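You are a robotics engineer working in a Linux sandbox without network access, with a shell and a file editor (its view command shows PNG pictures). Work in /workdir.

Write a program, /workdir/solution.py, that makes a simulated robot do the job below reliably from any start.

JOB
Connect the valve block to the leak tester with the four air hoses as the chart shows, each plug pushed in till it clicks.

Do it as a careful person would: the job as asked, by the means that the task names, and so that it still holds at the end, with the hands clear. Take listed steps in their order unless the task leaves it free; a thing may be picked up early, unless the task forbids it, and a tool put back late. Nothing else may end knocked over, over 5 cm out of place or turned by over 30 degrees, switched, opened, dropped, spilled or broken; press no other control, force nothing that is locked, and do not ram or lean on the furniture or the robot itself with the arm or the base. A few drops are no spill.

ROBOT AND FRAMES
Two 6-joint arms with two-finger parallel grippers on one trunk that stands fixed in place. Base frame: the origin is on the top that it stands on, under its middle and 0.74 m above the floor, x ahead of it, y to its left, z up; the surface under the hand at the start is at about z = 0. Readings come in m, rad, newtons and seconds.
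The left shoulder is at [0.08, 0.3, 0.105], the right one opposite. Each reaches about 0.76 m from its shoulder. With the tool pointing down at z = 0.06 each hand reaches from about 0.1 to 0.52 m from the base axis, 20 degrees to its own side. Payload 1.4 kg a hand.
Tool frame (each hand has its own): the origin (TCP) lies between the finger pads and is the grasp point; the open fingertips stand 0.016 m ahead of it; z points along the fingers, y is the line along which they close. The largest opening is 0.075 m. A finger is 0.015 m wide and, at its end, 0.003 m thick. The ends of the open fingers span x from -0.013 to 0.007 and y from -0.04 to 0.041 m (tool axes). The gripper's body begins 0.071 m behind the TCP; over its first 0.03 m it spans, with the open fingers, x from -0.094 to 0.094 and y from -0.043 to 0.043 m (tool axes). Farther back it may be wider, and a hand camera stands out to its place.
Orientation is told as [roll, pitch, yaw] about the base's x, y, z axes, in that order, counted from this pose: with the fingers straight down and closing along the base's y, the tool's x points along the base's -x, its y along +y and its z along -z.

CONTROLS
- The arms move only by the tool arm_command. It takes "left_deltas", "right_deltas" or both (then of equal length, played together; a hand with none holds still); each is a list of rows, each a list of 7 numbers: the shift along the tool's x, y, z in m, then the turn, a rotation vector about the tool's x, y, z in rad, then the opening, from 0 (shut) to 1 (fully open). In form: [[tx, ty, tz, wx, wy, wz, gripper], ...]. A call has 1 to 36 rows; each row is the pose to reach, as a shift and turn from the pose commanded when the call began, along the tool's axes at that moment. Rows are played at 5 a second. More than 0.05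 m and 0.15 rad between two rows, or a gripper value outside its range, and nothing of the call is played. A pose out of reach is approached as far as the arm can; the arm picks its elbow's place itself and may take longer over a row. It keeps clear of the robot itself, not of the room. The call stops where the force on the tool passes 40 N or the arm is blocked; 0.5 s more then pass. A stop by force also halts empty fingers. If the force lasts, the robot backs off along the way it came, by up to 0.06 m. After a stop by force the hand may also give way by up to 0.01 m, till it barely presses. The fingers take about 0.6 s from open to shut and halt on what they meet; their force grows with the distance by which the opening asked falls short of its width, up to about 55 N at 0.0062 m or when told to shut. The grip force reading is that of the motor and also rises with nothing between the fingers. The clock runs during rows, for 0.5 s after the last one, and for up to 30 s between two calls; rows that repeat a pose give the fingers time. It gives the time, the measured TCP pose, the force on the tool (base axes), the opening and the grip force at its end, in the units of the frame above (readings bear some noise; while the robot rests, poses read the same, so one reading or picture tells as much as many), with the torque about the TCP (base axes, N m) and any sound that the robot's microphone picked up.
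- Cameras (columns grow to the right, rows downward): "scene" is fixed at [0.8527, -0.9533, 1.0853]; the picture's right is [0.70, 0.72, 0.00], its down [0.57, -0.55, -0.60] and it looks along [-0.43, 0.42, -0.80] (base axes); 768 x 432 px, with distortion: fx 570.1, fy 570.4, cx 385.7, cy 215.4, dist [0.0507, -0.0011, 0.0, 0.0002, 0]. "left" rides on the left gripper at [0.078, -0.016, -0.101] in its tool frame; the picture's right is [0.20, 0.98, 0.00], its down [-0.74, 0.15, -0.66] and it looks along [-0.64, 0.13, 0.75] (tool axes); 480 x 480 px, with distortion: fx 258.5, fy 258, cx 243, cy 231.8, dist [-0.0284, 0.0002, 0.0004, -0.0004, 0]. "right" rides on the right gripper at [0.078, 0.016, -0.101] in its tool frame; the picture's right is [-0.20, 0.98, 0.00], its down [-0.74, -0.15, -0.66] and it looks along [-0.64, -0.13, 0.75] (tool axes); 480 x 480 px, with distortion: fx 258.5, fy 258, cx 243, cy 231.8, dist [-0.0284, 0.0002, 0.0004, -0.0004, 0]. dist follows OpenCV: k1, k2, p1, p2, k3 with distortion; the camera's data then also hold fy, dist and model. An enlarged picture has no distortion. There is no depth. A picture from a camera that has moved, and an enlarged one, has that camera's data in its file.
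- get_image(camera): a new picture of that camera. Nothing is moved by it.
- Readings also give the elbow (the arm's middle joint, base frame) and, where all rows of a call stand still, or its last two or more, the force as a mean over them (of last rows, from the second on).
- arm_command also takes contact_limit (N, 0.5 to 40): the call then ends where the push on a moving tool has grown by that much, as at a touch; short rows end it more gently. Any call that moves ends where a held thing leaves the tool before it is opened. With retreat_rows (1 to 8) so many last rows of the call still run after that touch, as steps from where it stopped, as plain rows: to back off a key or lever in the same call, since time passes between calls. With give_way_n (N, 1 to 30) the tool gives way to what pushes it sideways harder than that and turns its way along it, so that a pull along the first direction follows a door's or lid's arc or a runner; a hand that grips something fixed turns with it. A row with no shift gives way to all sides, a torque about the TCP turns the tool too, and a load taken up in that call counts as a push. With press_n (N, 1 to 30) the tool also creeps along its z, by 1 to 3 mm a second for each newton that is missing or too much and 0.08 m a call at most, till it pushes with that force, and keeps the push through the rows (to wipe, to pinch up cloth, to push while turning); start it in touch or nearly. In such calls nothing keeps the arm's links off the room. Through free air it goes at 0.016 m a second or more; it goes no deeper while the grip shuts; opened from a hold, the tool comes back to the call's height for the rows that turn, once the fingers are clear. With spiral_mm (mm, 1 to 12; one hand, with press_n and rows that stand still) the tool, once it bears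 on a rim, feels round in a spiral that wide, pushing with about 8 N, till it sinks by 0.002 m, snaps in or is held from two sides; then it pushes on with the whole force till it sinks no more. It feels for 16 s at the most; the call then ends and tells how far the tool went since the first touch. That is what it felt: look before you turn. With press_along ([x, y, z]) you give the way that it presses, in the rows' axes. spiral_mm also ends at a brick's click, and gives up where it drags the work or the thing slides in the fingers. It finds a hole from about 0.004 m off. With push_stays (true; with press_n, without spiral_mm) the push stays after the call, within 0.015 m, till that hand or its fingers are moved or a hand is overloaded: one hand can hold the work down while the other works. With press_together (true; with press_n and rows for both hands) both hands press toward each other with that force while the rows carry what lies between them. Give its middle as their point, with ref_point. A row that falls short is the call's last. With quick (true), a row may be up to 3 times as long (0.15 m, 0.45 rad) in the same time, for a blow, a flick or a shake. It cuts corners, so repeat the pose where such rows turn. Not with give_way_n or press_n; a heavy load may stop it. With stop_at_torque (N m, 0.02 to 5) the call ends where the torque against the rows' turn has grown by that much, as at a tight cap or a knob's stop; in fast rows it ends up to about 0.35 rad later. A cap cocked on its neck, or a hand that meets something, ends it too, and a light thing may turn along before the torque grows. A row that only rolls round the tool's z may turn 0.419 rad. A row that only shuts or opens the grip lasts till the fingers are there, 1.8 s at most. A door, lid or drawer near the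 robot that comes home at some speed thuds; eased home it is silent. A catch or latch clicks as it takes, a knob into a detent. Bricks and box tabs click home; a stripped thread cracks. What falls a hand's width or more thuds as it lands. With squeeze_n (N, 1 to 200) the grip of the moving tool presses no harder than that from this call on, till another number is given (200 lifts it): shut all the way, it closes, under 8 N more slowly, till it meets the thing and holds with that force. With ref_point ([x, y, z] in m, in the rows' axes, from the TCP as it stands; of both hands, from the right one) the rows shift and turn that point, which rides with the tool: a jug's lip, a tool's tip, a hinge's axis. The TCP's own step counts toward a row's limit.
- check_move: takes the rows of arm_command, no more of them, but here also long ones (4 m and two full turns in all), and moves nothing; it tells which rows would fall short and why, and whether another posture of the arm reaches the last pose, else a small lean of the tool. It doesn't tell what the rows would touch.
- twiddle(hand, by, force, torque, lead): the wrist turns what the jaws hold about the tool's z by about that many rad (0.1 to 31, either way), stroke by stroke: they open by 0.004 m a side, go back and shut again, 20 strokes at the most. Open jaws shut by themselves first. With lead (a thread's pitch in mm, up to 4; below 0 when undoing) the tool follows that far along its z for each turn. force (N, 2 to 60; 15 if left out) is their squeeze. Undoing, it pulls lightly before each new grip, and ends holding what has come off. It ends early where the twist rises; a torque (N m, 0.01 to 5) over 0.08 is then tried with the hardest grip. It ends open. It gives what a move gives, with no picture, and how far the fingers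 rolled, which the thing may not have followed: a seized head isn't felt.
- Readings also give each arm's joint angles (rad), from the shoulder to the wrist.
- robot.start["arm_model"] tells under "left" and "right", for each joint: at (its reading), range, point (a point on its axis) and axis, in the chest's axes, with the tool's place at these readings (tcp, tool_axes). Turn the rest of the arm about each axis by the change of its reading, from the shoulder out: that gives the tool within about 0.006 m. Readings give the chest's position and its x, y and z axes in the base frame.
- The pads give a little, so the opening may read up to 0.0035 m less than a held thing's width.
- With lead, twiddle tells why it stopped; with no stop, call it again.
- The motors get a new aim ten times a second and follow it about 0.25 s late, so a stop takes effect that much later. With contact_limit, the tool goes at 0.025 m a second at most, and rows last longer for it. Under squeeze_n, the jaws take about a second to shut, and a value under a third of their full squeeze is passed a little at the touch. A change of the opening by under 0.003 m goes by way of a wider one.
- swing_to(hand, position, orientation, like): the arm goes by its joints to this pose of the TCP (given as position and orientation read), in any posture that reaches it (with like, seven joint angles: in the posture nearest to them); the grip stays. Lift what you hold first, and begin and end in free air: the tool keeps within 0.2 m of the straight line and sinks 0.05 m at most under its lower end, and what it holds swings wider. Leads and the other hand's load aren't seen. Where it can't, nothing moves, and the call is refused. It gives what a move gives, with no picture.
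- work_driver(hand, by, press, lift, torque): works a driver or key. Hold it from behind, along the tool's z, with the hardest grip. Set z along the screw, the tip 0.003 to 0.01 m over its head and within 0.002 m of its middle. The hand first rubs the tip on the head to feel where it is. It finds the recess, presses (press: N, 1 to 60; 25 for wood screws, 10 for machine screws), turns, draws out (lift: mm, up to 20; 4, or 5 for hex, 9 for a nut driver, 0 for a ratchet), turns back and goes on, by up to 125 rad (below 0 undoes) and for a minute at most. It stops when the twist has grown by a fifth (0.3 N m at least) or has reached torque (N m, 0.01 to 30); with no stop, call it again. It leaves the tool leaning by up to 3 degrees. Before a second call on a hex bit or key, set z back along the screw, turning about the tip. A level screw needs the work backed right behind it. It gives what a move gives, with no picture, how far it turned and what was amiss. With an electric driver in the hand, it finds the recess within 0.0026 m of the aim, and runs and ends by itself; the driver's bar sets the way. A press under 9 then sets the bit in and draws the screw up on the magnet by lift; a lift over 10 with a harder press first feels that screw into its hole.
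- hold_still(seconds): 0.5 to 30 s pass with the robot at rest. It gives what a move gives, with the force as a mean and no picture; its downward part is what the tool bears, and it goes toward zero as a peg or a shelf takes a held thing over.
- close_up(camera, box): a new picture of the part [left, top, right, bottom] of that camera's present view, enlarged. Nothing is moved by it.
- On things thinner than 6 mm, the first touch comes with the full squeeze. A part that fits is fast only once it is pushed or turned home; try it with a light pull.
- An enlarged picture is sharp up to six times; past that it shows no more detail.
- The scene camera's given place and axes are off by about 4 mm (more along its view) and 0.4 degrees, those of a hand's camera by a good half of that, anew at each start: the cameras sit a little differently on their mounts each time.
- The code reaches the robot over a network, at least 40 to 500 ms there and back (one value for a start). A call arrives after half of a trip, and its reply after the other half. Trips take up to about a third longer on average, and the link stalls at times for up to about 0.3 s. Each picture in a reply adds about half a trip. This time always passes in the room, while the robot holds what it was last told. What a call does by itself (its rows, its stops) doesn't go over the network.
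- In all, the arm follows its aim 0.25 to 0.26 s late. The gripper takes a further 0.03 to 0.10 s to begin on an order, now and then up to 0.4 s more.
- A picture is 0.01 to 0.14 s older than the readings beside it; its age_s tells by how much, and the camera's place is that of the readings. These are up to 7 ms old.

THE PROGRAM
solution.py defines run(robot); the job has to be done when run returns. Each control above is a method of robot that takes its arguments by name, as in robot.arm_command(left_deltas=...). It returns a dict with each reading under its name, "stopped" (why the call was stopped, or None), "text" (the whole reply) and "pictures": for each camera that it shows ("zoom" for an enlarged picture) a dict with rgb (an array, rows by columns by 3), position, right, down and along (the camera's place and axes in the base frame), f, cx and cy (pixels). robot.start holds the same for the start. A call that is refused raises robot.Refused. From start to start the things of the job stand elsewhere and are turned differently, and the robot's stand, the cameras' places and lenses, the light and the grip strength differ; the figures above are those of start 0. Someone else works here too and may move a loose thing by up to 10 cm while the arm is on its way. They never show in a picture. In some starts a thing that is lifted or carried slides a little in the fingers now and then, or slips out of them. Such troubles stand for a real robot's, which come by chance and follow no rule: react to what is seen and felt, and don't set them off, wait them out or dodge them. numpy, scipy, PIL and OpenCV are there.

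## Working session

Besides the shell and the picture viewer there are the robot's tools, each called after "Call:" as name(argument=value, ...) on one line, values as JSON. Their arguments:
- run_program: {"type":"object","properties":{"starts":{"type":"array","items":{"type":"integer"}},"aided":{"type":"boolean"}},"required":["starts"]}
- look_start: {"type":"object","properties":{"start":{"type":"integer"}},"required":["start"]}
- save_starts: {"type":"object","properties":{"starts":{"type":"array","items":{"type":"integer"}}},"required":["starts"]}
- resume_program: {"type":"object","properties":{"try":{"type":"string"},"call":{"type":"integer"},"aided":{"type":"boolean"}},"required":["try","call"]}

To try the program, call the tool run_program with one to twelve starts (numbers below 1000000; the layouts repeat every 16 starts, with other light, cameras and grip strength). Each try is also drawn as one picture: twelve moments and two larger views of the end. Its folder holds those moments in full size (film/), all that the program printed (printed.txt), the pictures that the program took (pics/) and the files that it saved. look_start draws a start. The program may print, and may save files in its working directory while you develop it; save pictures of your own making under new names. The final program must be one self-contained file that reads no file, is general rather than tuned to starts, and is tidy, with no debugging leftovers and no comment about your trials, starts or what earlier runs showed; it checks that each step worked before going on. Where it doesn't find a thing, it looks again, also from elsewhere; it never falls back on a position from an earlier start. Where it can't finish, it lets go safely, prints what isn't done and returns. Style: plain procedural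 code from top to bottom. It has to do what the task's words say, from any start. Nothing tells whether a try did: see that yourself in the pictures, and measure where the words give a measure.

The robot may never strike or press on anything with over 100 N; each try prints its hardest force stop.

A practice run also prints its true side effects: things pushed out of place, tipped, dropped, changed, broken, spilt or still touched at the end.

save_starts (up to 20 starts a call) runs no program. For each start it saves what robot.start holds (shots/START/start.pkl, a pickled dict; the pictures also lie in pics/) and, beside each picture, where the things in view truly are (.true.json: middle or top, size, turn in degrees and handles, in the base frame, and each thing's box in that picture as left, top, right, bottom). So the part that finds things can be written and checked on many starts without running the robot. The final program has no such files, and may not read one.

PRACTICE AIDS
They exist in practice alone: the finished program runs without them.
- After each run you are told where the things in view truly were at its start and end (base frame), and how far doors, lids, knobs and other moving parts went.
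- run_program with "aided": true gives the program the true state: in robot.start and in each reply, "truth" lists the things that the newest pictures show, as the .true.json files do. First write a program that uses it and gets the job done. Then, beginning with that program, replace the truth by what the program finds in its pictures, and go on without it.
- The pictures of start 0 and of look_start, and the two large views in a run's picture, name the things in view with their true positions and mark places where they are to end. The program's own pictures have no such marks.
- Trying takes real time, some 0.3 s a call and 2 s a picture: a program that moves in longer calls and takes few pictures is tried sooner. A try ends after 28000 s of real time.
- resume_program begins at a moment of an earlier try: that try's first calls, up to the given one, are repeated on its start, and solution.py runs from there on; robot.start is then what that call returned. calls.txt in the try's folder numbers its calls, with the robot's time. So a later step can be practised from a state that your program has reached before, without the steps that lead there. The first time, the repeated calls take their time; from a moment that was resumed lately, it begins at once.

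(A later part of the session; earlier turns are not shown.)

```bash
cd /workdir/dev && cat p5_plan.py
```

```text
# ---------------------------------------------------------------- planning

PLUG_WIDTH = 0.015
HOSE_WIDTH = 0.0065
HOSE_LENGTH = 0.6
BENCH_EDGE = 0.315      # in front of the ports
HOSE_REACH = 0.5        # how far from its fastened end the free end of a hose is laid
FACE_AHEAD = 0.016      # of the TCP, for the front face of a well gripped plug
GRIP_PITCH = 0.06
RELEASE_OPENING = 0.024
STAND_OFF = 0.04        # of a plug's tip before its port
HOVER = 0.05
PUSH = 18.0
PLUG_BOXES = [((0.0, -0.0075, -0.0075), (0.045, 0.0075, 0.0075)), ((0.045, -0.005, -0.015), (0.085, 0.005, 0.003))]
CHART_BOX = ((-0.21, -0.171, 0.0), (0.21, 0.129, 0.02))
WAYS = {"plug in": 0, "move plug": 1.8, "move hose": 3.5, "haul": 0}      # to get on with a job, and their costs
MAP_CELL = 0.002
MAP_AREA = np.array([[-0.1, -0.56], [0.37, 0.56]])      # where hoses are looked for, in the frame of the row


def shortfall(value, wanted):
    """0 where the value is as large as wanted, rising to 1 as it falls to zero."""
    return np.maximum(1 - value / wanted, 0) ** 2


def from_row(bot, points):
    """How far the points lie in front of the ports, and how far to the left of the row's middle."""
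    local = (points - bot["row"][0]) @ bot["row"][1]
    return local[..., 0], local[..., 1]


def unit_pose(bot, name):
    return placed(bot["row"], SIDE * UNIT_PLACES[name]), bot["row"][1]


def port_pose(pose, index):
    return placed(pose, SIDE * PORT_PLACES[index]), pose[1]


def obstacles(bot):
    """Boxes round the chart, the units, and the plugs that are in with the first stretch of their hoses."""
    boxes = [(unit_pose(bot, name), *np.array(box)) for name in PORTS for box in UNIT_BOXES[name]] if bot["row"] else []
    boxes += [(port_pose(unit_pose(bot, name), index), *np.array(box))
              for name, index in bot["done"] for box in PLUG_BOXES]
    if bot["chart"]:
        boxes.append((bot["chart"], *np.array(CHART_BOX)))
    return boxes


def usual_tip(pitch):
    """Where the tip of a well gripped plug lies in the tool's frame."""
    return np.array([FACE_AHEAD, 0, 0.009]) + PLUG_TIP * np.array([np.cos(pitch), 0, np.sin(pitch)])


def plugging_pose(port, tip, pitch, roll, gap):
    """Tool pose that brings a plug's tip, given in the tool's frame, that far in front of a port."""
    R = port[1] @ tool_axes(np.pi, pitch, roll)
    return placed(port, AHEAD * gap) - R @ tip, R


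def plan_plugging(bot, hand, name, index, pitch):
    """Cost and roll about the port's axis of the best way to push in a plug gripped at that pitch, or None."""
    arm, port, rolls = bot["arm"][hand], port_pose(unit_pose(bot, name), index), np.radians(np.arange(-37.5, 31, 2.5))
    far, home = (inverse(arm, *plugging_pose(port, usual_tip(pitch), pitch, rolls, gap))
                 for gap in (STAND_OFF, -PLUG_TIP))
    room = np.minimum(slack(arm, far), slack(arm, home))
    headroom = slack(arm, lean(arm, home, port[0], port[1] @ AHEAD * -PUSH)) + 0.15
    clear = clearance(arm, np.array([far, home]), RELEASE_OPENING, obstacles(bot)).min(0) + 0.003
    cost = shortfall(room, 0.35) + shortfall(headroom, 0.3) + shortfall(clear, 0.012) + rolls ** 2
    cost[(room < 0.05) | (headroom < 0) | (clear < 0)] = np.inf
    return (cost.min(), rolls[cost.argmin()]) if np.isfinite(cost.min()) else None


def bench_pose(centre, R, opening):
    """Place of the TCP at which the fingers stand on the bench on both sides of centre."""
    ahead = FACE_AHEAD - PLUG_BODY / 2
    depth = (fingertip_drop(R, opening) - centre[..., 2] + ahead * R[..., 2, 0]) / -R[..., 2, 2]
    return centre - R[..., 0] * ahead - R[..., 2] * depth[..., None]


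def on_map(bot, layer, points):
    """Values of a layer of the bench's map at the points."""
    return sample(layer, (np.stack(from_row(bot, points), -1) - MAP_AREA[0]) / MAP_CELL)


def other_hoses(bot, colour):
    return np.max([layer for other, layer in bot["map"].items() if other != colour], axis=0)


def trace_hose(bot, colour, start):
    """Points along a hose, a centimetre apart, from near start to as far as the map shows it, also under others."""
    own = cv2.GaussianBlur(bot["map"][colour], (0, 0), 1)
    if own.max() < 0.3:
        return np.zeros((0, 3))
    passable = cv2.dilate(np.maximum(own, other_hoses(bot, colour)), np.ones((7, 7))) > 0.25
    passable |= bot["unseen"] & (cv2.dilate(own, np.ones((41, 41))) > 0.3)
    cells, shown = bot["cells"][passable], np.minimum(own[passable], 0.6)
    steps = KDTree(cells).sparse_distance_matrix(KDTree(cells), 2.3 * MAP_CELL, output_type="coo_matrix")
    steps.data /= 0.1 + shown[steps.row] * shown[steps.col] * 4
    first = np.argmin(np.linalg.norm(cells - start, axis=1) + (shown < 0.3))
    far, before = csgraph.dijkstra(steps.tocsr(), indices=first, return_predecessors=True)
    gain = np.zeros(len(cells))
    for k in np.argsort(far)[1:np.isfinite(far).sum()]:
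        gain[k] = gain[before[k]] + shown[k] - 0.2
    path = [gain.argmax()]
    while path[-1] != first:
        path.append(before[path[-1]])
    points = cells[path[::-1]]
    arcs = np.r_[0, np.cumsum(np.linalg.norm(np.diff(points, axis=0), axis=1))]
    return np.array([np.interp(np.arange(0, arcs[-1], 0.01), arcs, values) for values in points.T]).T


def fastened_at(bot, colour):
    """Where the hose leaves its plug that is in, or None."""
    return next((placed(port_pose(unit_pose(bot, name), index), AHEAD * 0.05)
                 for (name, index), fastened in bot["done"].items() if fastened == colour), None)


def spots_along(bot, colour, start):
    """Spots at which a hose can be gripped, as things that point to start and lie so far behind it."""
    points, spots = trace_hose(bot, colour, start), []
    for k in range(2, len(points) - 2, 2):
        if from_row(bot, points[k])[0] < BENCH_EDGE - 0.015 and on_map(bot, bot["map"][colour], points[k]) > 0.3:
            spots.append({"centre": points[k], "heading": heading_of(points[k - 2] - points[k + 2]), "colour": colour,
                          "width": HOSE_WIDTH, "behind": 0.01 * k + np.linalg.norm(points[0] - start)})
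    return spots


def spots_behind(bot, colour, plug):
    """Spots of a hose behind its plug. For a plug that was not seen (None), they are found from the other end."""
    ends = [end["centre"] for end in [plug] + bot["plugs"][colour] if end] + [fastened_at(bot, colour)]
    spots = [] if ends[0] is None else spots_along(bot, colour, ends[0])
    if not plug:
        spots = [dict(spot, heading=spot["heading"] + np.pi, behind=max(HOSE_LENGTH - spot["behind"], 0.04))
                 for spot in spots[::-1]]
    return [spot for spot in spots if 0.035 < spot["behind"] < 0.42]


def spots_at_edge(bot, colour, plug):
    """Spots of a hose just inside the bench's edge, if its end seems to hang over that.

    Such a hose arches, so it lies nearer to the camera than the map has it.
    """
    if plug and plug["score"] > 0.75 and from_row(bot, plug["centre"])[0] < BENCH_EDGE + 0.03:
        return []
    at_edge = (np.abs(from_row(bot, bot["cells"])[0] - (BENCH_EDGE - 0.014)) < 0.007) & (bot["map"][colour] > 0.4)
    if at_edge.sum() < 5:
        return []
    spots, eye = spots_along(bot, colour, bot["cells"][at_edge][at_edge.sum() // 2]), bot["mapped from"]
    outward = heading_of(bot["row"][1][:, 0])
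    return [dict(spot, centre=spot["centre"] + (eye - spot["centre"]) * min(0.4 * spot["behind"], 0.025) / eye[2],
                 heading=outward + 0.6 * wrap(spot["heading"] - outward))
            for spot in spots if spot["behind"] < 0.15 and np.cos(spot["heading"] - outward) > -0.3]


def lying_on(bot, colour):
    """The colours of the hoses that lie across a loose one."""
    points = trace_hose(bot, colour, bot["plugs"][colour][0]["centre"]) if bot["plugs"][colour] else []
    if len(points) < 2:
        return []
    points = np.linspace(points[:-1], points[1:], 5, endpoint=False)
    gaps = on_map(bot, bot["map"][colour], points) < 0.15
    return [other for other in COLOURS if np.sum(gaps & (on_map(bot, bot["map"][other], points) > 0.5)) > 1]


def plan_grip(bot, hand, thing, way, flip):
    """The best way to take a thing (a plug, or a spot of a hose) off the bench, or None.

    flip is the heading of the hand's camera side, counted from that of the thing.
    """
    arm, is_plug = bot["arm"][hand], thing["width"] == PLUG_WIDTH
    if way == "plug in":
        choices = np.radians(np.arange(-25, 26, 5)), [GRIP_PITCH], np.radians(np.arange(-20, 21, 5))
    else:
        rolls = np.arange(-20, 21, 5) if is_plug else np.arange(-10, 11, 5)
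        choices = np.radians(np.arange(-40, 41, 10)), np.radians(np.arange(-35, 36, 5)), np.radians(rolls)
    askew, pitch, roll, play = combinations(*choices, [0.035, 0.05] if way == "haul" else [0.009, 0.016])
    R = tool_axes(thing["heading"] + flip + askew, pitch, roll)
    opening = thing["width"] / np.cos(askew) + 0.018 * np.abs(np.tan(askew)) + play
    position = bench_pose(thing["centre"], R, opening)
    q, above = inverse(arm, position, R), inverse(arm, position + UP * HOVER, R)
    room = np.minimum(slack(arm, q), slack(arm, above) + 0.1)
    cost = (askew / 0.45) ** 2 + (roll / 0.4) ** 2 + (pitch / 0.6) ** 2 + 2 * shortfall(room, 0.25) \
        + 0.4 * (play < play.max())
    best = [k for k in np.argsort(cost) if room[k] > 0.1][:600]
    if not best:
        return None
    boxes, clear = obstacles(bot), np.zeros(len(best))
    for size in np.unique(opening[best]):
        same = opening[best] == size
        clear[same] = clearance(arm, np.array([q[best][same], above[best][same]]), size, boxes).min(0)
    along, across = combinations(np.linspace(-0.008, 0.008, 5), np.linspace(-1, 1, 15))
    towards = heading_of(R[best, :, 1])[:, None]
    spots = thing["centre"] + level(towards) * (across * (opening[best, None] / 2 + 0.004))[..., None] \
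        + level(towards + np.pi / 2) * along[:, None]
    crowding = np.minimum(8 * on_map(bot, other_hoses(bot, thing["colour"]), spots).mean(1), 1)
    cost = np.where(clear > 0.002, cost[best] + 2 * shortfall(clear, 0.015) + 5 * crowding, np.inf)
    if not np.isfinite(cost.min()):
        return None
    k = best[cost.argmin()]
    return {"hand": hand, "thing": thing, "cost": cost.min(), "pose": (position[k], R[k]),
            "opening": opening[k], "flip": flip, "pitch": pitch[k]}


def strain(bot, job, centre, heading):
    """By how much the hose tends to turn the job's plug if that is laid so; nan where it cannot lie so."""
    own, anchor = plug_for(bot, job), fastened_at(bot, job[2])
    if anchor is None:
        ends = [plug["centre"] for plug in bot["plugs"][job[2]] if plug is not own]
        angle = wrap(heading_of(centre - ends[0]) - heading) if ends else 0 * heading
        return np.where(np.abs(angle) < 1.3, angle, np.nan)
    chord = (centre - anchor) * [1, 1, 0]
    length = np.linalg.norm(chord, axis=-1)
    angle = wrap(heading_of(chord) + np.sign(chord @ bot["row"][1][:, 1]) * (2.36 - 3.3 * length) - heading)
    return np.where((length < HOSE_REACH) & (length > 0.28) & (np.abs(angle) < 1.3), angle, np.nan)


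def handy_places(bot, job):
    """Centres and headings at which to lay a plug so that it can be taken for the job, and how awkward each is."""
    name, index, colour = job
    x, y, heading = combinations(np.arange(-0.04, 0.24, 0.02), np.arange(-0.36, 0.47, 0.015),
                                 np.radians(np.arange(0, 360, 20)))
    centre = placed(bot["row"], np.c_[x, y, 0 * x + PLUG_HEIGHT - PORT_HEIGHT])
    angle = strain(bot, job, centre, heading)
    x, y, heading, centre, angle = (values[np.isfinite(angle)] for values in (x, y, heading, centre, angle))
    cost, boxes = np.full(len(x), np.inf), obstacles(bot)
    for hand in HANDS:
        arm, plugging = bot["arm"][hand], plan_plugging(bot, hand, name, index, GRIP_PITCH)
        for roll, askew in itertools.product((0, -0.2, 0.2), (0, -0.25, 0.25)) if plugging else ():
            q = inverse(arm, centre + UP * 0.009, tool_axes(heading + 0.3 * angle + askew, GRIP_PITCH, roll))
            fits = slack(arm, q) > 0.1
            clear = clearance(arm, q[fits], RELEASE_OPENING, boxes)
            awkward = plugging[0] + (roll / 0.4) ** 2 + (askew / 0.3) ** 2 + 2 * shortfall(slack(arm, q[fits]), 0.35) \
                + 3 * shortfall(clear, 0.025)
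            cost[fits] = np.minimum(cost[fits], np.where(clear > 0, awkward, np.inf))
    scene, round_it = bot["robot"].start["pictures"]["scene"], centre + level(np.arange(4) * np.pi / 2)[:, None] * 0.025
    cost += 2 * np.mean(hidden(bot, scene, round_it) | ~in_view(scene, project(scene, round_it)), axis=0)
    free = cv2.distanceTransform((other_hoses(bot, colour) < 0.3).astype(np.uint8), cv2.DIST_L2, 3) * MAP_CELL
    axis = centre[:, None] + level(heading)[:, None] * np.linspace(-0.025, 0.025, 6)[:, None]
    from_ports = np.hypot(np.maximum(x, 0), np.maximum(np.abs(y) - 4 * PORT_STEP, 0))
    cost += 5 * shortfall(on_map(bot, free, axis).min(1), 0.035) + 0.15 * angle ** 2 + 3 * shortfall(from_ports, 0.12)
    cost += 15 * np.maximum(x - 0.12, 0)      # nearer the bench's edge
    if bot["done"]:
        legs = [UNIT_PLACES[name] + PORT_PLACES[index] for name, index in bot["done"]]
        cost += 4 * shortfall(np.abs(y - np.clip(y, min(legs), max(legs))), 0.08)
    return [values[np.isfinite(cost)] for values in (centre, heading, cost)]


def peril(ahead):
    """How near the bench's edge things lie, at the most: 0 well clear of it, 1 at about a hand's width."""
    return np.clip((np.max(ahead, initial=0) - 0.16) / 0.08, 0, 1.5)


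def hose_peril(bot, colour):
    """The peril of a whole hose. It is greatest before the ports, where loops swing outward as they form."""
    ahead, aside = from_row(bot, bot["cells"][bot["map"][colour] > 0.5])
    return peril((ahead - 0.5 * np.maximum(np.abs(aside) - 0.22, 0))[ahead < BENCH_EDGE - 0.007])


def over(position, thing):
    """From where the hand comes down to lay a thing: the higher, the more hose trails from it."""
    return position + UP * (HOVER + 0.25 * thing["behind"])


def plan_laying(bot, grip, places):
    """Cost and tool poses of the best way to lay the gripped thing so that its plug lies at one of the places."""
    arm, thing = bot["arm"][grip["hand"]], grip["thing"]
    k, roll, tilt = combinations(np.argsort(places[2])[:2000 + int(15000 * thing["behind"])],
                                 np.radians([-36, -18, 0, 18, 36]), [-0.5, -0.25, 0, 0.25])
    centre, heading, cost = (values[k] for values in places)
    R = tool_axes(heading + grip["flip"], grip["pitch"] + tilt, roll)
    spot = centre - level(heading) * thing["behind"]
    height = 0.004 + 0.02 * np.abs(tilt[:, None]) + 0.08 * thing["behind"]
    position = bench_pose(spot, R, thing["width"]) + UP * height
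    q, above = inverse(arm, position, R), inverse(arm, over(position, thing), R)
    room, way = np.minimum(slack(arm, q), slack(arm, above) + 0.05), np.linalg.norm(spot - thing["centre"], axis=1)
    if thing["colour"] in bot["done"].values():
        chord = over(position, thing) - fastened_at(bot, thing["colour"])
        stretch = np.linalg.norm([chord * [1, 1, 0], chord], axis=-1) / (HOSE_LENGTH - thing["behind"])
        cost = cost + 100 * thing["behind"] ** 2 * np.maximum(0.75 - stretch[0], 0)      # a buckled hose springs back
        room[stretch[1] > 0.9] = 0
    twist = (q - inverse(arm, *grip["pose"])) @ [1, 0, 0, 0, 0, -1]
    cost = cost + shortfall(room, 0.2) + 0.8 * roll ** 2 + 2 * tilt ** 2 + 2 * way + 2 * shortfall(way, 0.04) \
        + 0.15 * twist ** 2 + (twist / 2) ** 6
    cost += 20 * np.maximum(-0.05 - from_row(bot, spot)[0], 0)      # the hose would be drawn across the units
    for end in (plug["centre"] for plug in bot["plugs"][thing["colour"]]):
        before, after = np.linalg.norm(end - thing["centre"]), np.linalg.norm(end - spot, axis=1)
        if before > 0.3:      # the hose's far end may be shoved off the bench, or dragged before the ports
            (ahead, aside), dragged = from_row(bot, end), np.maximum(after - max(before, 0.58 - thing["behind"]), 0)
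            cost += (8 + 25 * peril(ahead)) * np.maximum(before - after, 0)
            cost += 4 * np.clip(0.27 + dragged - abs(aside), 0, dragged)
    best = np.argsort(cost)
    best = best[room[best] > 0.05][:1500]
    if not len(best):
        return None
    clear = clearance(arm, np.array([q[best], above[best]]), RELEASE_OPENING, obstacles(bot)).min(0)
    cost = np.where(clear > 0.005, cost[best] + 2 * shortfall(clear, 0.015), np.inf)
    k = best[cost.argmin()]
    return (cost.min(), [(over(position[k], thing), R[k]), (position[k], R[k])]) if np.isfinite(cost.min()) else None


def plan_hauling(bot, grip, name):
    """Cost and tool poses for drawing a hanging end onto the bench: up over the ports, then aside toward a unit."""
    arm, thing, axes = bot["arm"][grip["hand"]], grip["thing"], bot["row"][1]
    anchor = fastened_at(bot, thing["colour"])
    if anchor is None:
        anchor = placed(bot["row"], [0.05, from_row(bot, thing["centre"])[1], 0])
    leash, side = min(0.93 * np.linalg.norm(thing["centre"] - anchor), 0.25), np.sign(UNIT_PLACES[name])
    swing, pitch, roll = combinations(*[np.radians(np.arange(-60, 61, 15))] * 3)
    R = tool_axes(heading_of(grip["pose"][1][:, 0]) + swing, pitch, roll)
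    total, poses = 0, []
    for way in ([0.15, 0, 1], [0.3, 0.9 * side, 0.3], [0.3, side, 0.15]):
        position = anchor + axes @ unit(way) * leash
        q = inverse(arm, position, R)
        room, clear = slack(arm, q), clearance(arm, q, RELEASE_OPENING, obstacles(bot))
        cost = swing ** 2 + (pitch - grip["pitch"]) ** 2 + roll ** 2 + shortfall(room, 0.3) + shortfall(clear, 0.03)
        cost[(room < 0.05) | (clear < 0.008)] = np.inf
        total, poses = total + cost.min(), poses + [(position, R[cost.argmin()])]
    return (total, poses) if np.isfinite(total) else None


def plug_for(bot, job):
    """The loose plug that is to go into the job's port, or None where it was not seen."""
    name, _, colour = job
    plugs = bot["plugs"][colour]
    if colour in bot["done"].values():
        return plugs[0] if plugs else None
    towards = [np.sign(UNIT_PLACES[name]) * from_row(bot, plug["centre"])[1] for plug in plugs]
    return plugs[np.argmax(towards)] if len(plugs) > 1 or sum(towards) > 0 else None


def postponement(bot, job, way, jobs):
    """The cost of taking this step before others.

    An end that was laid ready is plugged in next. One hose is finished before the next is begun, and none while
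    another lies across it, so that no loose end is swept along. A hose near the bench's edge comes first; then the
    one that the others least have to wind round. Of its two ends, that near the edge or before the ports is first.
    """
    colour, own, ends = job[2], plug_for(bot, job), bot["plugs"][job[2]]
    cost = (20 * max(0.7 - own["score"], 0) if own else 2) + 1.2 * bot["tries"].count((job, way))
    if bot["moved"]:
        cost += 3 * (job != bot["moved"]) + 3 * (colour != bot["moved"][2])
    if colour in bot["done"].values() or not ends:
        return cost
    ports = {name: index for name, index, other in jobs if other == colour}
    for name, index, other in (job for job in jobs if job[2] != colour):
        cost += 12 * (other in bot["done"].values()) + 1.2 * ((index - ports[name]) * UNIT_PLACES[name] < 0)
        cost += 3.5 * (other in bot["across"][colour])
    cost += min(4 * (max(bot["peril"][other] for _, _, other in jobs) ** 2 - bot["peril"][colour] ** 2), 6)
    for end in (plug for plug in ends if own and plug is not own):
        ahead, aside = from_row(bot, np.array([own["centre"], end["centre"]]))
        cost += 6 * max(peril(ahead[1]) ** 2 - peril(ahead[0]) ** 2 * (way != "plug in"), 0)
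        cost += 30 * max(min(abs(aside[0]), 0.28) - abs(aside[1]), 0)
    return cost


def things_to_grip(bot, job, way):
    plug = plug_for(bot, job)
    if way == "haul":
        return spots_at_edge(bot, job[2], plug)
    if way == "move hose":
        return spots_behind(bot, job[2], plug)
    return [plug] if plug and from_row(bot, plug["centre"])[0] < BENCH_EDGE - 0.01 else []


def plan_step(bot, jobs, steps):
    """The best of the steps, each a job and one of WAYS, with the grip and what follows it; or None."""
    best, places = (np.inf, None), {}
    for base, job, way in sorted((WAYS[way] + postponement(bot, job, way, jobs), job, way) for job, way in steps):
        if base > best[0]:
            break
        flips = [0] if way == "plug in" else [0, np.pi]
        for thing, hand, flip in itertools.product(things_to_grip(bot, job, way), HANDS, flips):
            cost = base + 8 * thing["behind"] + 0.5 * bot["failed"].count((job, hand))
            grip = cost < best[0] and plan_grip(bot, hand, thing, way, flip)
            if not grip or cost + grip["cost"] >= best[0]:
                continue
            if way == "plug in":
                then = plan_plugging(bot, hand, *job[:2], GRIP_PITCH)
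            elif way == "haul":
                then = plan_hauling(bot, grip, job[0])
            else:
                places[job] = places.get(job) or handy_places(bot, job)
                then = plan_laying(bot, grip, places[job])
            if then and cost + grip["cost"] + then[0] / 2 < best[0]:
                best = (cost + grip["cost"] + then[0] / 2, (job, way, grip, then[1]))
    return best[1]
```

```bash
cd /workdir/dev && cat p6_job.py
```

```text
# ---------------------------------------------------------------- looking round

LOOKOUT = np.array([0, -0.1, 1.3, 1.4, np.pi / 2, 0])      # a posture high over everything on the bench


def viewpoints(bot):
    """The scene camera; then, with each arm in one posture after another, the scene's and that hand's camera."""
    yield "scene"
    for hand in HANDS[::-1]:
        for swing, twist in ((-0.6, 2), (0, 2), (0.9, 2), (0.9, -2), (0, -2), (-0.6, -2), (-1.2, -2), (-1.2, 2)):
            if travel(bot, hand, LOOKOUT + [swing, 0, 0, 0, 0, twist]):
                yield from ("scene", hand)
        park(bot, hand)


def locate_units(bot):
    for camera in viewpoints(bot):
        row = find_row(bot, camera)
        if row:
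            shift, bot["row"] = levelled(bot["picture"], row)
            bot["scene shift"] = bot["scene shift"] + shift * (camera == "scene")
            return True
    return False


def learn_wiring(bot):
    """The jobs (unit, port, colour) that the chart gives, or None."""
    for camera in viewpoints(bot):
        chart, wiring = read_chart(bot, camera)
        bot["chart"] = chart if wiring else bot["chart"] or chart
        if wiring:
            return sorted((name, ports[name], colour) for colour, ports in wiring.items() for name in PORTS)
    return None


def calibrate(bot, hand):
    """Learn from a look at a label by how much each joint truly stands off its reading."""
    arm = bot["arm"][hand]
    plans = [(plan_plugging(bot, hand, name, index, 0), name, index) for name in PORTS for index in range(4)]
    for (_, roll), name, index in sorted(plan for plan in plans if plan[0])[:3]:
        origin, axes = unit_pose(bot, name)
        position, R = plugging_pose(port_pose((origin, axes), index), usual_tip(0), 0, roll, 0.012)
        seen = travel(bot, hand, inverse(arm, position + UP * 0.04, R), RELEASE_OPENING) \
            and find_label(look(bot, hand), name, (origin + UP * 0.008, axes), position)
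        if seen:
            tcp, R, points, joint_axes = forward(arm, bot["q"][hand])
            true = chained((origin, axes), relative((tcp, R), seen))
            J = np.c_[np.cross(joint_axes, tcp - points), 0.17 * joint_axes]
            miss = np.r_[true[0] - tcp, 0.17 * turn_of(true[1] @ R.T)]
            arm["at"] = arm["at"] - np.linalg.solve(J @ J.T + 0.08 ** 2 * np.eye(6), J @ miss)
            break
    park(bot, hand)


def hidden(bot, pic, points, margin=0.005):
    """Which of the points lie behind a known thing, as the picture sees them."""
    return np.any([behind_box((pic["position"] - origin) @ axes, (points - origin) @ axes, low - margin, high + margin)
                   for (origin, axes), low, high in obstacles(bot)], axis=0)


def plugs_among(bot, pic, image, places, colour, margin):
    """The loose plugs at any of the places, best first; image tells where the picture shows their colour."""
    pixels = project(pic, places)
    likely = in_view(pic, pixels) & (sample(image, pixels) > 0.4)
    for name, index in (port for port, fastened in bot["done"].items() if fastened == colour):
        plug = placed(port_pose(unit_pose(bot, name), index), AHEAD * 0.015)
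        likely &= np.linalg.norm(pixels - project(pic, plug), axis=-1) > 0.035 * pixels_per_metre(pic, plug)
    places = places[likely]
    return [{"score": score, "centre": centre, "heading": heading, "colour": colour, "width": PLUG_WIDTH, "behind": 0}
            for score, centre, heading in find_plugs(pic, image, places[~hidden(bot, pic, places, margin)])]


def same_plug(plug, other):
    return plug["colour"] == other["colour"] and np.linalg.norm(plug["centre"] - other["centre"]) < 0.025


def survey(bot, camera):
    """Find the loose plugs, and map where the hoses lie."""
    pic = look(bot, camera)
    if camera == "scene":
        bot["chart"] = search_chart(pic) or bot["chart"]
    cells = bot["cells"] = placed(bot["row"], bench_grid(*MAP_AREA, 0.004 - PORT_HEIGHT, MAP_CELL))
    bot["map"] = {colour: np.zeros(cells.shape[:2], np.float32) for colour in COLOURS}
    bot["unseen"], bot["mapped from"], found = np.ones(cells.shape[:2], bool), pic["position"], []
    for half in (cells[:len(cells) // 2 + 20], cells[len(cells) // 2 - 20:]):
        zoom = zoom_on(bot, camera, pic, half[::20, ::20].reshape(-1, 3))
        pixels = project(zoom, cells)
        seen = in_view(zoom, pixels) & ~hidden(bot, zoom, cells)
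        bot["unseen"] &= ~seen
        for colour, image in colour_maps(zoom).items():
            bot["map"][colour] = np.maximum(bot["map"][colour], sample(image, pixels) * seen)
            found += plugs_among(bot, zoom, image, half + UP * (PLUG_HEIGHT - 0.004), colour, 0.005)
    for plug in found:      # a hand's camera, which has had a closer look, knows better
        plug["score"] -= 0.12 * sum(same_plug(plug, missed) for missed in bot["missed"])
        plug.update(next((seen for seen in bot["reversed"][::-1] if same_plug(plug, seen)), {}))
    bot["plugs"] = {colour: [] for colour in COLOURS}
    for plug in sorted(found, key=lambda plug: -plug["score"]):
        known = bot["plugs"][plug["colour"]]
        loose = 2 - list(bot["done"].values()).count(plug["colour"])
        if len(known) < loose and plug["score"] > 0.6 and not any(same_plug(plug, other) for other in known):
            known.append(plug)
    bot["across"] = {colour: lying_on(bot, colour) for colour in COLOURS}
    bot["peril"] = {colour: hose_peril(bot, colour) for colour in COLOURS}


def check_ports(bot):
    """Strike off the plugs that no camera shows in their ports any more."""
    doubtful = dict(bot["done"])
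    body = np.mgrid[0.006:0.022:0.005, -0.008:0.009:0.002, -0.004:0.005:0.004].reshape(3, 4, -1).T
    for camera in viewpoints(bot) if doubtful else []:
        pic = zoom_on(bot, camera, look(bot, camera), placed(bot["row"], box_corners((0, -0.22, 0), (0.04, 0.22, 0))))
        maps = colour_maps(pic)
        any_hose = cv2.dilate(np.max(list(maps.values()), axis=0), np.ones((3, 3)))      # one may lie across a plug
        for (name, index), colour in list(doubtful.items()):
            pixels = project(pic, placed(port_pose(unit_pose(bot, name), index), body))
            own, covered = [(sample(image, pixels) * in_view(pic, pixels)).mean(1) for image in (maps[colour], any_hose)]
            if np.any((own > 0.35) & (covered > 0.8)):
                del doubtful[name, index]
        if not doubtful:
            break
    bot["done"] = {port: colour for port, colour in bot["done"].items() if port not in doubtful}


def sight(bot, hand, thing, radius):
    """The thing as the hand's camera sees it within radius of where it is expected, or None."""
    pic, centre = look(bot, hand), thing["centre"]
    image = colour_maps(pic)[thing["colour"]]
    if thing["width"] == PLUG_WIDTH:
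        places = bench_grid(centre - radius, centre + radius, PLUG_HEIGHT, 0.002)
        plugs = [plug for plug in plugs_among(bot, pic, image, places, thing["colour"], -0.008) if plug["score"] > 0.62]
        return max(plugs, key=lambda plug: plug["score"] - 2 * np.linalg.norm(plug["centre"] - centre), default=None)
    bend, aside = combinations(np.radians(np.arange(-48, 49, 4)), np.arange(-radius, radius, 0.001))
    along, across = combinations(np.linspace(-0.012, 0.012, 9), np.linspace(-0.004, 0.004, 5))
    headings = thing["heading"] + bend
    centres = centre + level(thing["heading"] + np.pi / 2) * aside[:, None]
    strips = centres[:, None] + level(headings)[:, None] * along[:, None] \
        + level(headings + np.pi / 2)[:, None] * across[:, None]
    shown = sample(image, project(pic, strips)).mean(1) - 2 * np.abs(aside) - 0.1 * np.abs(bend)
    return dict(thing, centre=centres[shown.argmax()], heading=headings[shown.argmax()]) if shown.max() > 0.3 else None


def gripped_plug(bot, hand, colour):
    """The gripped plug's tip in the tool's frame, its pitch and how far its face stands ahead of the TCP, or None."""
    pic = zoom_on(bot, hand, bot["robot"].start["pictures"][hand], placed(
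        read_pose(bot["robot"].start, hand), box_corners((-0.018, -0.022, 0.003), (0.038, 0.022, 0.012))))
    tool = bot["pose"][hand]
    plug, share = find_held_plug(pic, tool, -GRIP_PITCH)
    body, tip = sample(colour_maps(pic)[colour], project(pic, placed(chained(tool, plug), [
        [[-0.003, side, -0.007] for side in (-0.002, 0, 0.002)], [[ahead, 0, 0] for ahead in (0.009, 0.012, 0.014)]])))
    if share < 0.4 or body.mean() < 0.25 or tip.min() > 0.4:
        return None
    ray = plug[0] - bot["arm"][hand]["camera"]
    ahead = plug[0][0] + ray[0] / ray[2] * (0.0095 - plug[0][2])
    return placed(plug, AHEAD * PLUG_TIP), np.arcsin(plug[1][2, 0]), ahead


# ---------------------------------------------------------------- handling

AIM_OFFSETS = 0.001 * np.array([[0, 0, 0.8], [0, 0, 2.2], [0, 1.4, 0.8], [0, -1.4, 0.8], [0, 0, -0.8]])
CARRY_HEIGHT = 0.07
MOST_STEPS = 60
MOST_SECONDS = 6000


def holds(bot, hand, width):
    return width - 0.003 < bot["reading"][hand + "_opening"] < width + 0.0025


def let_go(bot, hand, opening):
    """Open the fingers over the bench, lifting the hand by as much as the lower one sinks."""
    position, R = bot["pose"][hand]
    lift = 0.003 + abs(R[2, 1]) * (opening - bot["reading"][hand + "_opening"]) / 2
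    play(bot, hand, [resting(bot, hand) + inverse(bot["arm"][hand], position + UP * lift, R) - bot["q"][hand]], opening)


def grip_on_bench(bot, hand, position, R, width):
    """Lower the hand till its fingers touch the bench, and shut them. Returns whether they hold that width."""
    if not nudge(bot, hand, position, R, 0.005, learn=False):
        return False
    sinking = inverse(bot["arm"][hand], position - UP * 0.005, R) - inverse(bot["arm"][hand], position, R)
    for _ in range(6):
        height = bot["pose"][hand][0][2]
        if not play_route(bot, hand, [bot["aim"][hand] + sinking]):
            return False
        if bot["pose"][hand][0][2] > height - 0.002 and bot["reading"][hand + "_force"][2] > 3.5:
            break
    slant = abs(R[2, 1]) * (bot["opening"][hand] - width) / 2      # closing lifts the lower finger by this much
    if slant > 0.001:
        play(bot, hand, [bot["aim"][hand] + sinking * slant / 0.005], width + 0.005)
    set_opening(bot, hand, 0.0 if width == PLUG_WIDTH else width - 0.005)
    return holds(bot, hand, width)


def take(bot, grip, way):
    """Go to the thing, centre the hand over it by its camera, and grip it. A hanging hose is caught in a wide grip."""
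    hand, thing, (position, R) = grip["hand"], grip["thing"], grip["pose"]
    arm = bot["arm"][hand]
    if not travel(bot, hand, inverse(arm, position + UP * HOVER, R), grip["opening"]):
        return False
    for radius in () if way == "haul" else (0.05, 0.02, 0.015):
        seen = sight(bot, hand, thing, radius)
        if seen is None:
            bot["missed"].append(grip["thing"])
            return False
        twist = wrap(seen["heading"] - thing["heading"])
        if abs(twist) > np.pi / 2 and radius == 0.05 and seen["score"] > 0.8:
            bot["reversed"].append(seen)
            return False
        twist = wrap(2 * twist) / 2
        options = turns(UP, twist * np.linspace(1, 0, 5)) @ R
        places = bench_pose(seen["centre"], options, grip["opening"])
        fits = slack(arm, inverse(arm, places, options) + ELBOW_RESERVE / 2) > 0.02
        if not fits.any():
            return False
        thing, position, R = seen, places[fits.argmax()], options[fits.argmax()]
        if clearance(arm, inverse(arm, position, R), grip["opening"], obstacles(bot)) < -0.015:
            return False
        if radius < 0.05 and np.linalg.norm((position - bot["pose"][hand][0])[:2]) < 0.003:
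            break
        if not nudge(bot, hand, position + UP * 0.022, R, 0.015):
            return False
    return grip_on_bench(bot, hand, position, R, thing["width"])


def settle_grip(bot, hand, job):
    """Check how the plug lies in the fingers, and grip it anew till that suits. Returns what gripped_plug does."""
    name, index, colour = job
    for again in (True, True, False):
        held = gripped_plug(bot, hand, colour)
        if held is None:
            return None
        _, pitch, ahead = held
        plugging = plan_plugging(bot, hand, name, index, pitch)
        if plugging and (plugging[0] < 0.8 or not again) and 0.011 < ahead < 0.023:
            return held
        centre = placed(bot["pose"][hand], [ahead - PLUG_BODY / 2, 0, 0.009]) * [1, 1, 0] + UP * PLUG_HEIGHT
        R = bot["pose"][hand][1] @ turns(SIDE, GRIP_PITCH - pitch)
        position = bench_pose(centre, R, RELEASE_OPENING)
        if not again:
            return None
        let_go(bot, hand, RELEASE_OPENING)
        if not (nudge(bot, hand, position + UP * 0.008, R, 0.005) and grip_on_bench(bot, hand, position, R, PLUG_WIDTH)):
            return None


def lay_down(bot, hand, width, poses):
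    """Carry what the hand holds through the poses, and let go of it at the last."""
    position, R = poses[-1]
    carried = rise(bot, hand, CARRY_HEIGHT) and all(
        holds(bot, hand, width) and travel(bot, hand, inverse(bot["arm"][hand], *pose)) for pose in poses[:-1])
    if carried and holds(bot, hand, width) and nudge(bot, hand, position + UP * 0.012, R, 0.015):
        nudge(bot, hand, position, R, 0.005, learn=False)
    set_opening(bot, hand, width + 0.012)


def sight_port(bot, task):
    """Bring the task's port up to date from the unit's label. Returns whether that was seen."""
    pic = look(bot, task["hand"])
    seen = find_label(pic, task["name"], task["unit"], bot["pose"][task["hand"]][0])
    if seen:
        task["unit"], task["port"] = seen, port_pose(seen, task["index"])
    return bool(seen)


def tip_place(bot, task):
    """Where the plug's tip is, from the point that is aimed at and along the port's axes."""
    return (placed(bot["pose"][task["hand"]], task["tip"]) - task["port"][0]) @ task["port"][1] - task["offset"]


def pose_at(task, gap):
    """Tool pose that puts the plug's tip that far in front of the port."""
    port = placed(task["port"], task["offset"]), task["port"][1]
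    return plugging_pose(port, task["tip"], task["pitch"], task["roll"], gap)


def draw_near(bot, task):
    """Approach the unit till its label comes into view."""
    return any(nudge(bot, task["hand"], *pose_at(task, gap)) and sight_port(bot, task) for gap in (0.022, 0.012, 0.004))


def line_up(bot, task):
    """Bring the plug's tip before the middle of the port, and then up to it."""
    hand = task["hand"]
    for gap in (0.008, 0.004, 0.003, 0.003):
        if not nudge(bot, hand, *pose_at(task, gap)):
            return False
        sight_port(bot, task)
        miss = tip_place(bot, task)
        if miss[0] < 0.006 and np.linalg.norm(miss[1:]) < 0.0012:
            break
    done = nudge(bot, hand, *pose_at(task, -0.002), 0.004, learn=False)
    task["lead"] = bot["aim"][hand] - bot["q"][hand]
    return done


def bear(bot, task, q, force):
    """Rest at these joint angles and push along the port's axis; below zero it pulls. Returns tip_place."""
    point, axes = task["port"]
    play_route(bot, task["hand"], [lean(bot["arm"][task["hand"]], q, point, axes @ AHEAD * -force)] * 2)
    sight_port(bot, task)
    return tip_place(bot, task)


def joints_at(bot, task, gap):
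    return inverse(bot["arm"][task["hand"]], *pose_at(task, gap))


def edge_to_middle(bot, task):
    """Rest the tip lightly on the unit's face, and edge it toward the point aimed at till it is there or sinks in."""
    for _ in range(8):
        miss = bear(bot, task, joints_at(bot, task, -0.004) + task["lead"], 2)
        off = np.linalg.norm(miss[1:])
        if miss[0] < -0.0035 or off < 0.0008:
            break
        position, R = pose_at(task, -0.004)
        step = task["port"][1] @ (miss * [0, -1, -1]) / off * np.clip(off, 0.0015, 0.003)
        task["lead"] += inverse(bot["arm"][task["hand"]], position + step, R) - joints_at(bot, task, -0.004)


def push_home(bot, task):
    """Push the plug in till it clicks, and try it with a light pull. Returns whether it is fast."""
    hand, clicks = task["hand"], bot["clicks"]
    for task["offset"] in AIM_OFFSETS:
        edge_to_middle(bot, task)
        for force in (3, 7, 11, 15, 19, 23):
            gap = bear(bot, task, joints_at(bot, task, -PLUG_TIP) + task["lead"], force)[0]
            if bot["clicks"] > clicks or (force > 10 and gap > -0.005):
                break
        if bot["clicks"] > clicks or gap < -0.005 or not holds(bot, hand, PLUG_WIDTH):
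            break
    gap = bear(bot, task, resting(bot, hand), 0)[0]
    if bot["clicks"] == clicks and gap > 0.002 - PLUG_TIP:
        return False
    home = resting(bot, hand)
    if bear(bot, task, home, -6)[0] > gap + 0.006:
        return False
    play_route(bot, hand, [lean(bot["arm"][hand], home, task["port"][0], task["port"][1] @ AHEAD * -5)] * 2 + [home])
    return True


def back_off(bot, task):
    """Draw the plug straight out of the port and clear of it."""
    gap = tip_place(bot, task)[0]
    for force in (-4, -8, -12, -16):
        if gap < -0.001:
            gap = bear(bot, task, joints_at(bot, task, gap + 0.005) + bot["lag"][task["hand"]].mean(0), force)[0]
    nudge(bot, task["hand"], *pose_at(task, 0.032), learn=False)


def plug_in(bot, hand, job, held):
    """Carry the gripped plug to its port and push it in. Returns whether it is fast there."""
    name, index, colour = job
    expected = unit_pose(bot, name)
    task = {"hand": hand, "name": name, "index": index, "unit": expected, "port": port_pose(expected, index),
            "tip": held[0], "pitch": held[1], "roll": plan_plugging(bot, hand, name, index, held[1])[1],
            "offset": AIM_OFFSETS[0]}
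    position, R = pose_at(task, STAND_OFF)
    if not (rise(bot, hand, CARRY_HEIGHT) and travel(bot, hand, inverse(bot["arm"][hand], position + UP * 0.025, R))):
        return False
    for _ in range(3):
        held = holds(bot, hand, PLUG_WIDTH) and gripped_plug(bot, hand, colour)
        plugging = held and 0.009 < held[2] < 0.026 and plan_plugging(bot, hand, name, index, held[1])
        if not plugging:
            return False
        task.update(tip=held[0], pitch=held[1], roll=plugging[1], offset=AIM_OFFSETS[0])
        found = draw_near(bot, task)
        if found and line_up(bot, task) and push_home(bot, task):
            return True
        back_off(bot, task)
        if not found:
            break
    return False


def leave_plug(bot, hand):
    """Let go of a plug that is in, and draw the fingers off it."""
    set_opening(bot, hand, RELEASE_OPENING)
    position, R = bot["pose"][hand]
    nudge(bot, hand, position - R[:, 2] * 0.025 + UP * 0.015 + bot["row"][1] @ AHEAD * 0.015, R, learn=False)


def put_back(bot, grip, job):
    """After a step that failed, lay down what the hand still holds where it is handy."""
    hand, width = grip["hand"], grip["thing"]["width"]
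    if bot["pose"][hand][0][2] > 0.035 and bot["opening"][hand] < width and holds(bot, hand, width):
        position, R = bot["pose"][hand]
        thing = dict(grip["thing"], centre=position * [1, 1, 0], heading=heading_of(R[:, 0]) - grip["flip"])
        laying = plan_laying(bot, dict(grip, thing=thing), handy_places(bot, job))
        position, R = grip["pose"]
        lay_down(bot, hand, width, laying[1] if laying else [(over(position, thing), R), (position, R)])
    else:
        let_go(bot, hand, max(bot["reading"][hand + "_opening"], width) + 0.009)


def do_step(bot, job, way, grip, poses):
    """Carry out a step and note how it went. It ends with the hand empty and parked."""
    hand = grip["hand"]
    worked = take(bot, grip, way)
    if worked and way == "plug in":
        held = settle_grip(bot, hand, job)
        worked = bool(held) and plug_in(bot, hand, job, held)
    if not worked:
        put_back(bot, grip, job)
        rise(bot, hand)
    elif way == "plug in":
        bot["done"][job[:2]] = job[2]
        leave_plug(bot, hand)
    else:
        lay_down(bot, hand, grip["thing"]["width"], poses)
        rise(bot, hand)
    park(bot, hand)
    bot["tries"].append((job, way))
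    if worked:
        bot.update(moved=None if way == "plug in" else job, failed=[], missed=[], reversed=[])
    else:
        bot["failed"].append((job, hand))


def next_step(bot, jobs):
    """First a hanging end is hauled in; then comes a plug that some camera shows, on a hose that is begun if there
    is one. Where that leads nowhere, any hose may be moved, also one whose plug is not seen."""
    begun = [job for job in jobs if job[2] in bot["done"].values()]
    hopeful = [job for job in jobs if sum(bot["failed"].count((job, hand)) for hand in HANDS) < 4]
    for camera in viewpoints(bot):
        survey(bot, camera)
        step = plan_step(bot, jobs, [(job, "haul") for job in hopeful]) or plan_step(
            bot, jobs, [(job, way) for job in begun or jobs if job in hopeful and plug_for(bot, job) for way in WAYS])
        if step:
            return step
    survey(bot, "scene")
    bot["failed"] = []
    return plan_step(bot, jobs, itertools.product(jobs, WAYS))


def run(robot):
    bot = make_bot(robot)
    reset_aims(bot)
    for hand in HANDS:
        play_route(bot, hand, [bot["aim"][hand] - [0, 0.4, 0, 0, 0, 0]], RELEASE_OPENING)
        park(bot, hand)
    wiring = locate_units(bot) and learn_wiring(bot)
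    if not wiring:
        print("Not done: no hose is connected; the", "chart" if bot["row"] else "units", "could not be made out.")
        return
    for hand in HANDS:
        calibrate(bot, hand)
    jobs = wiring
    while jobs and len(bot["tries"]) < MOST_STEPS and bot["reading"]["clock"] < MOST_SECONDS:
        step = next_step(bot, jobs)
        if step is None:
            break
        park_both(bot)
        do_step(bot, *step)
        check_ports(bot)
        jobs = [job for job in wiring if job[:2] not in bot["done"]]
    park_both(bot)
    for name, index, colour in jobs:
        print(f"Not done: the {colour} hose is not in port {PORTS[name][index]} of the {name}.")
    if not jobs:
        print("All four hoses are connected.")
```

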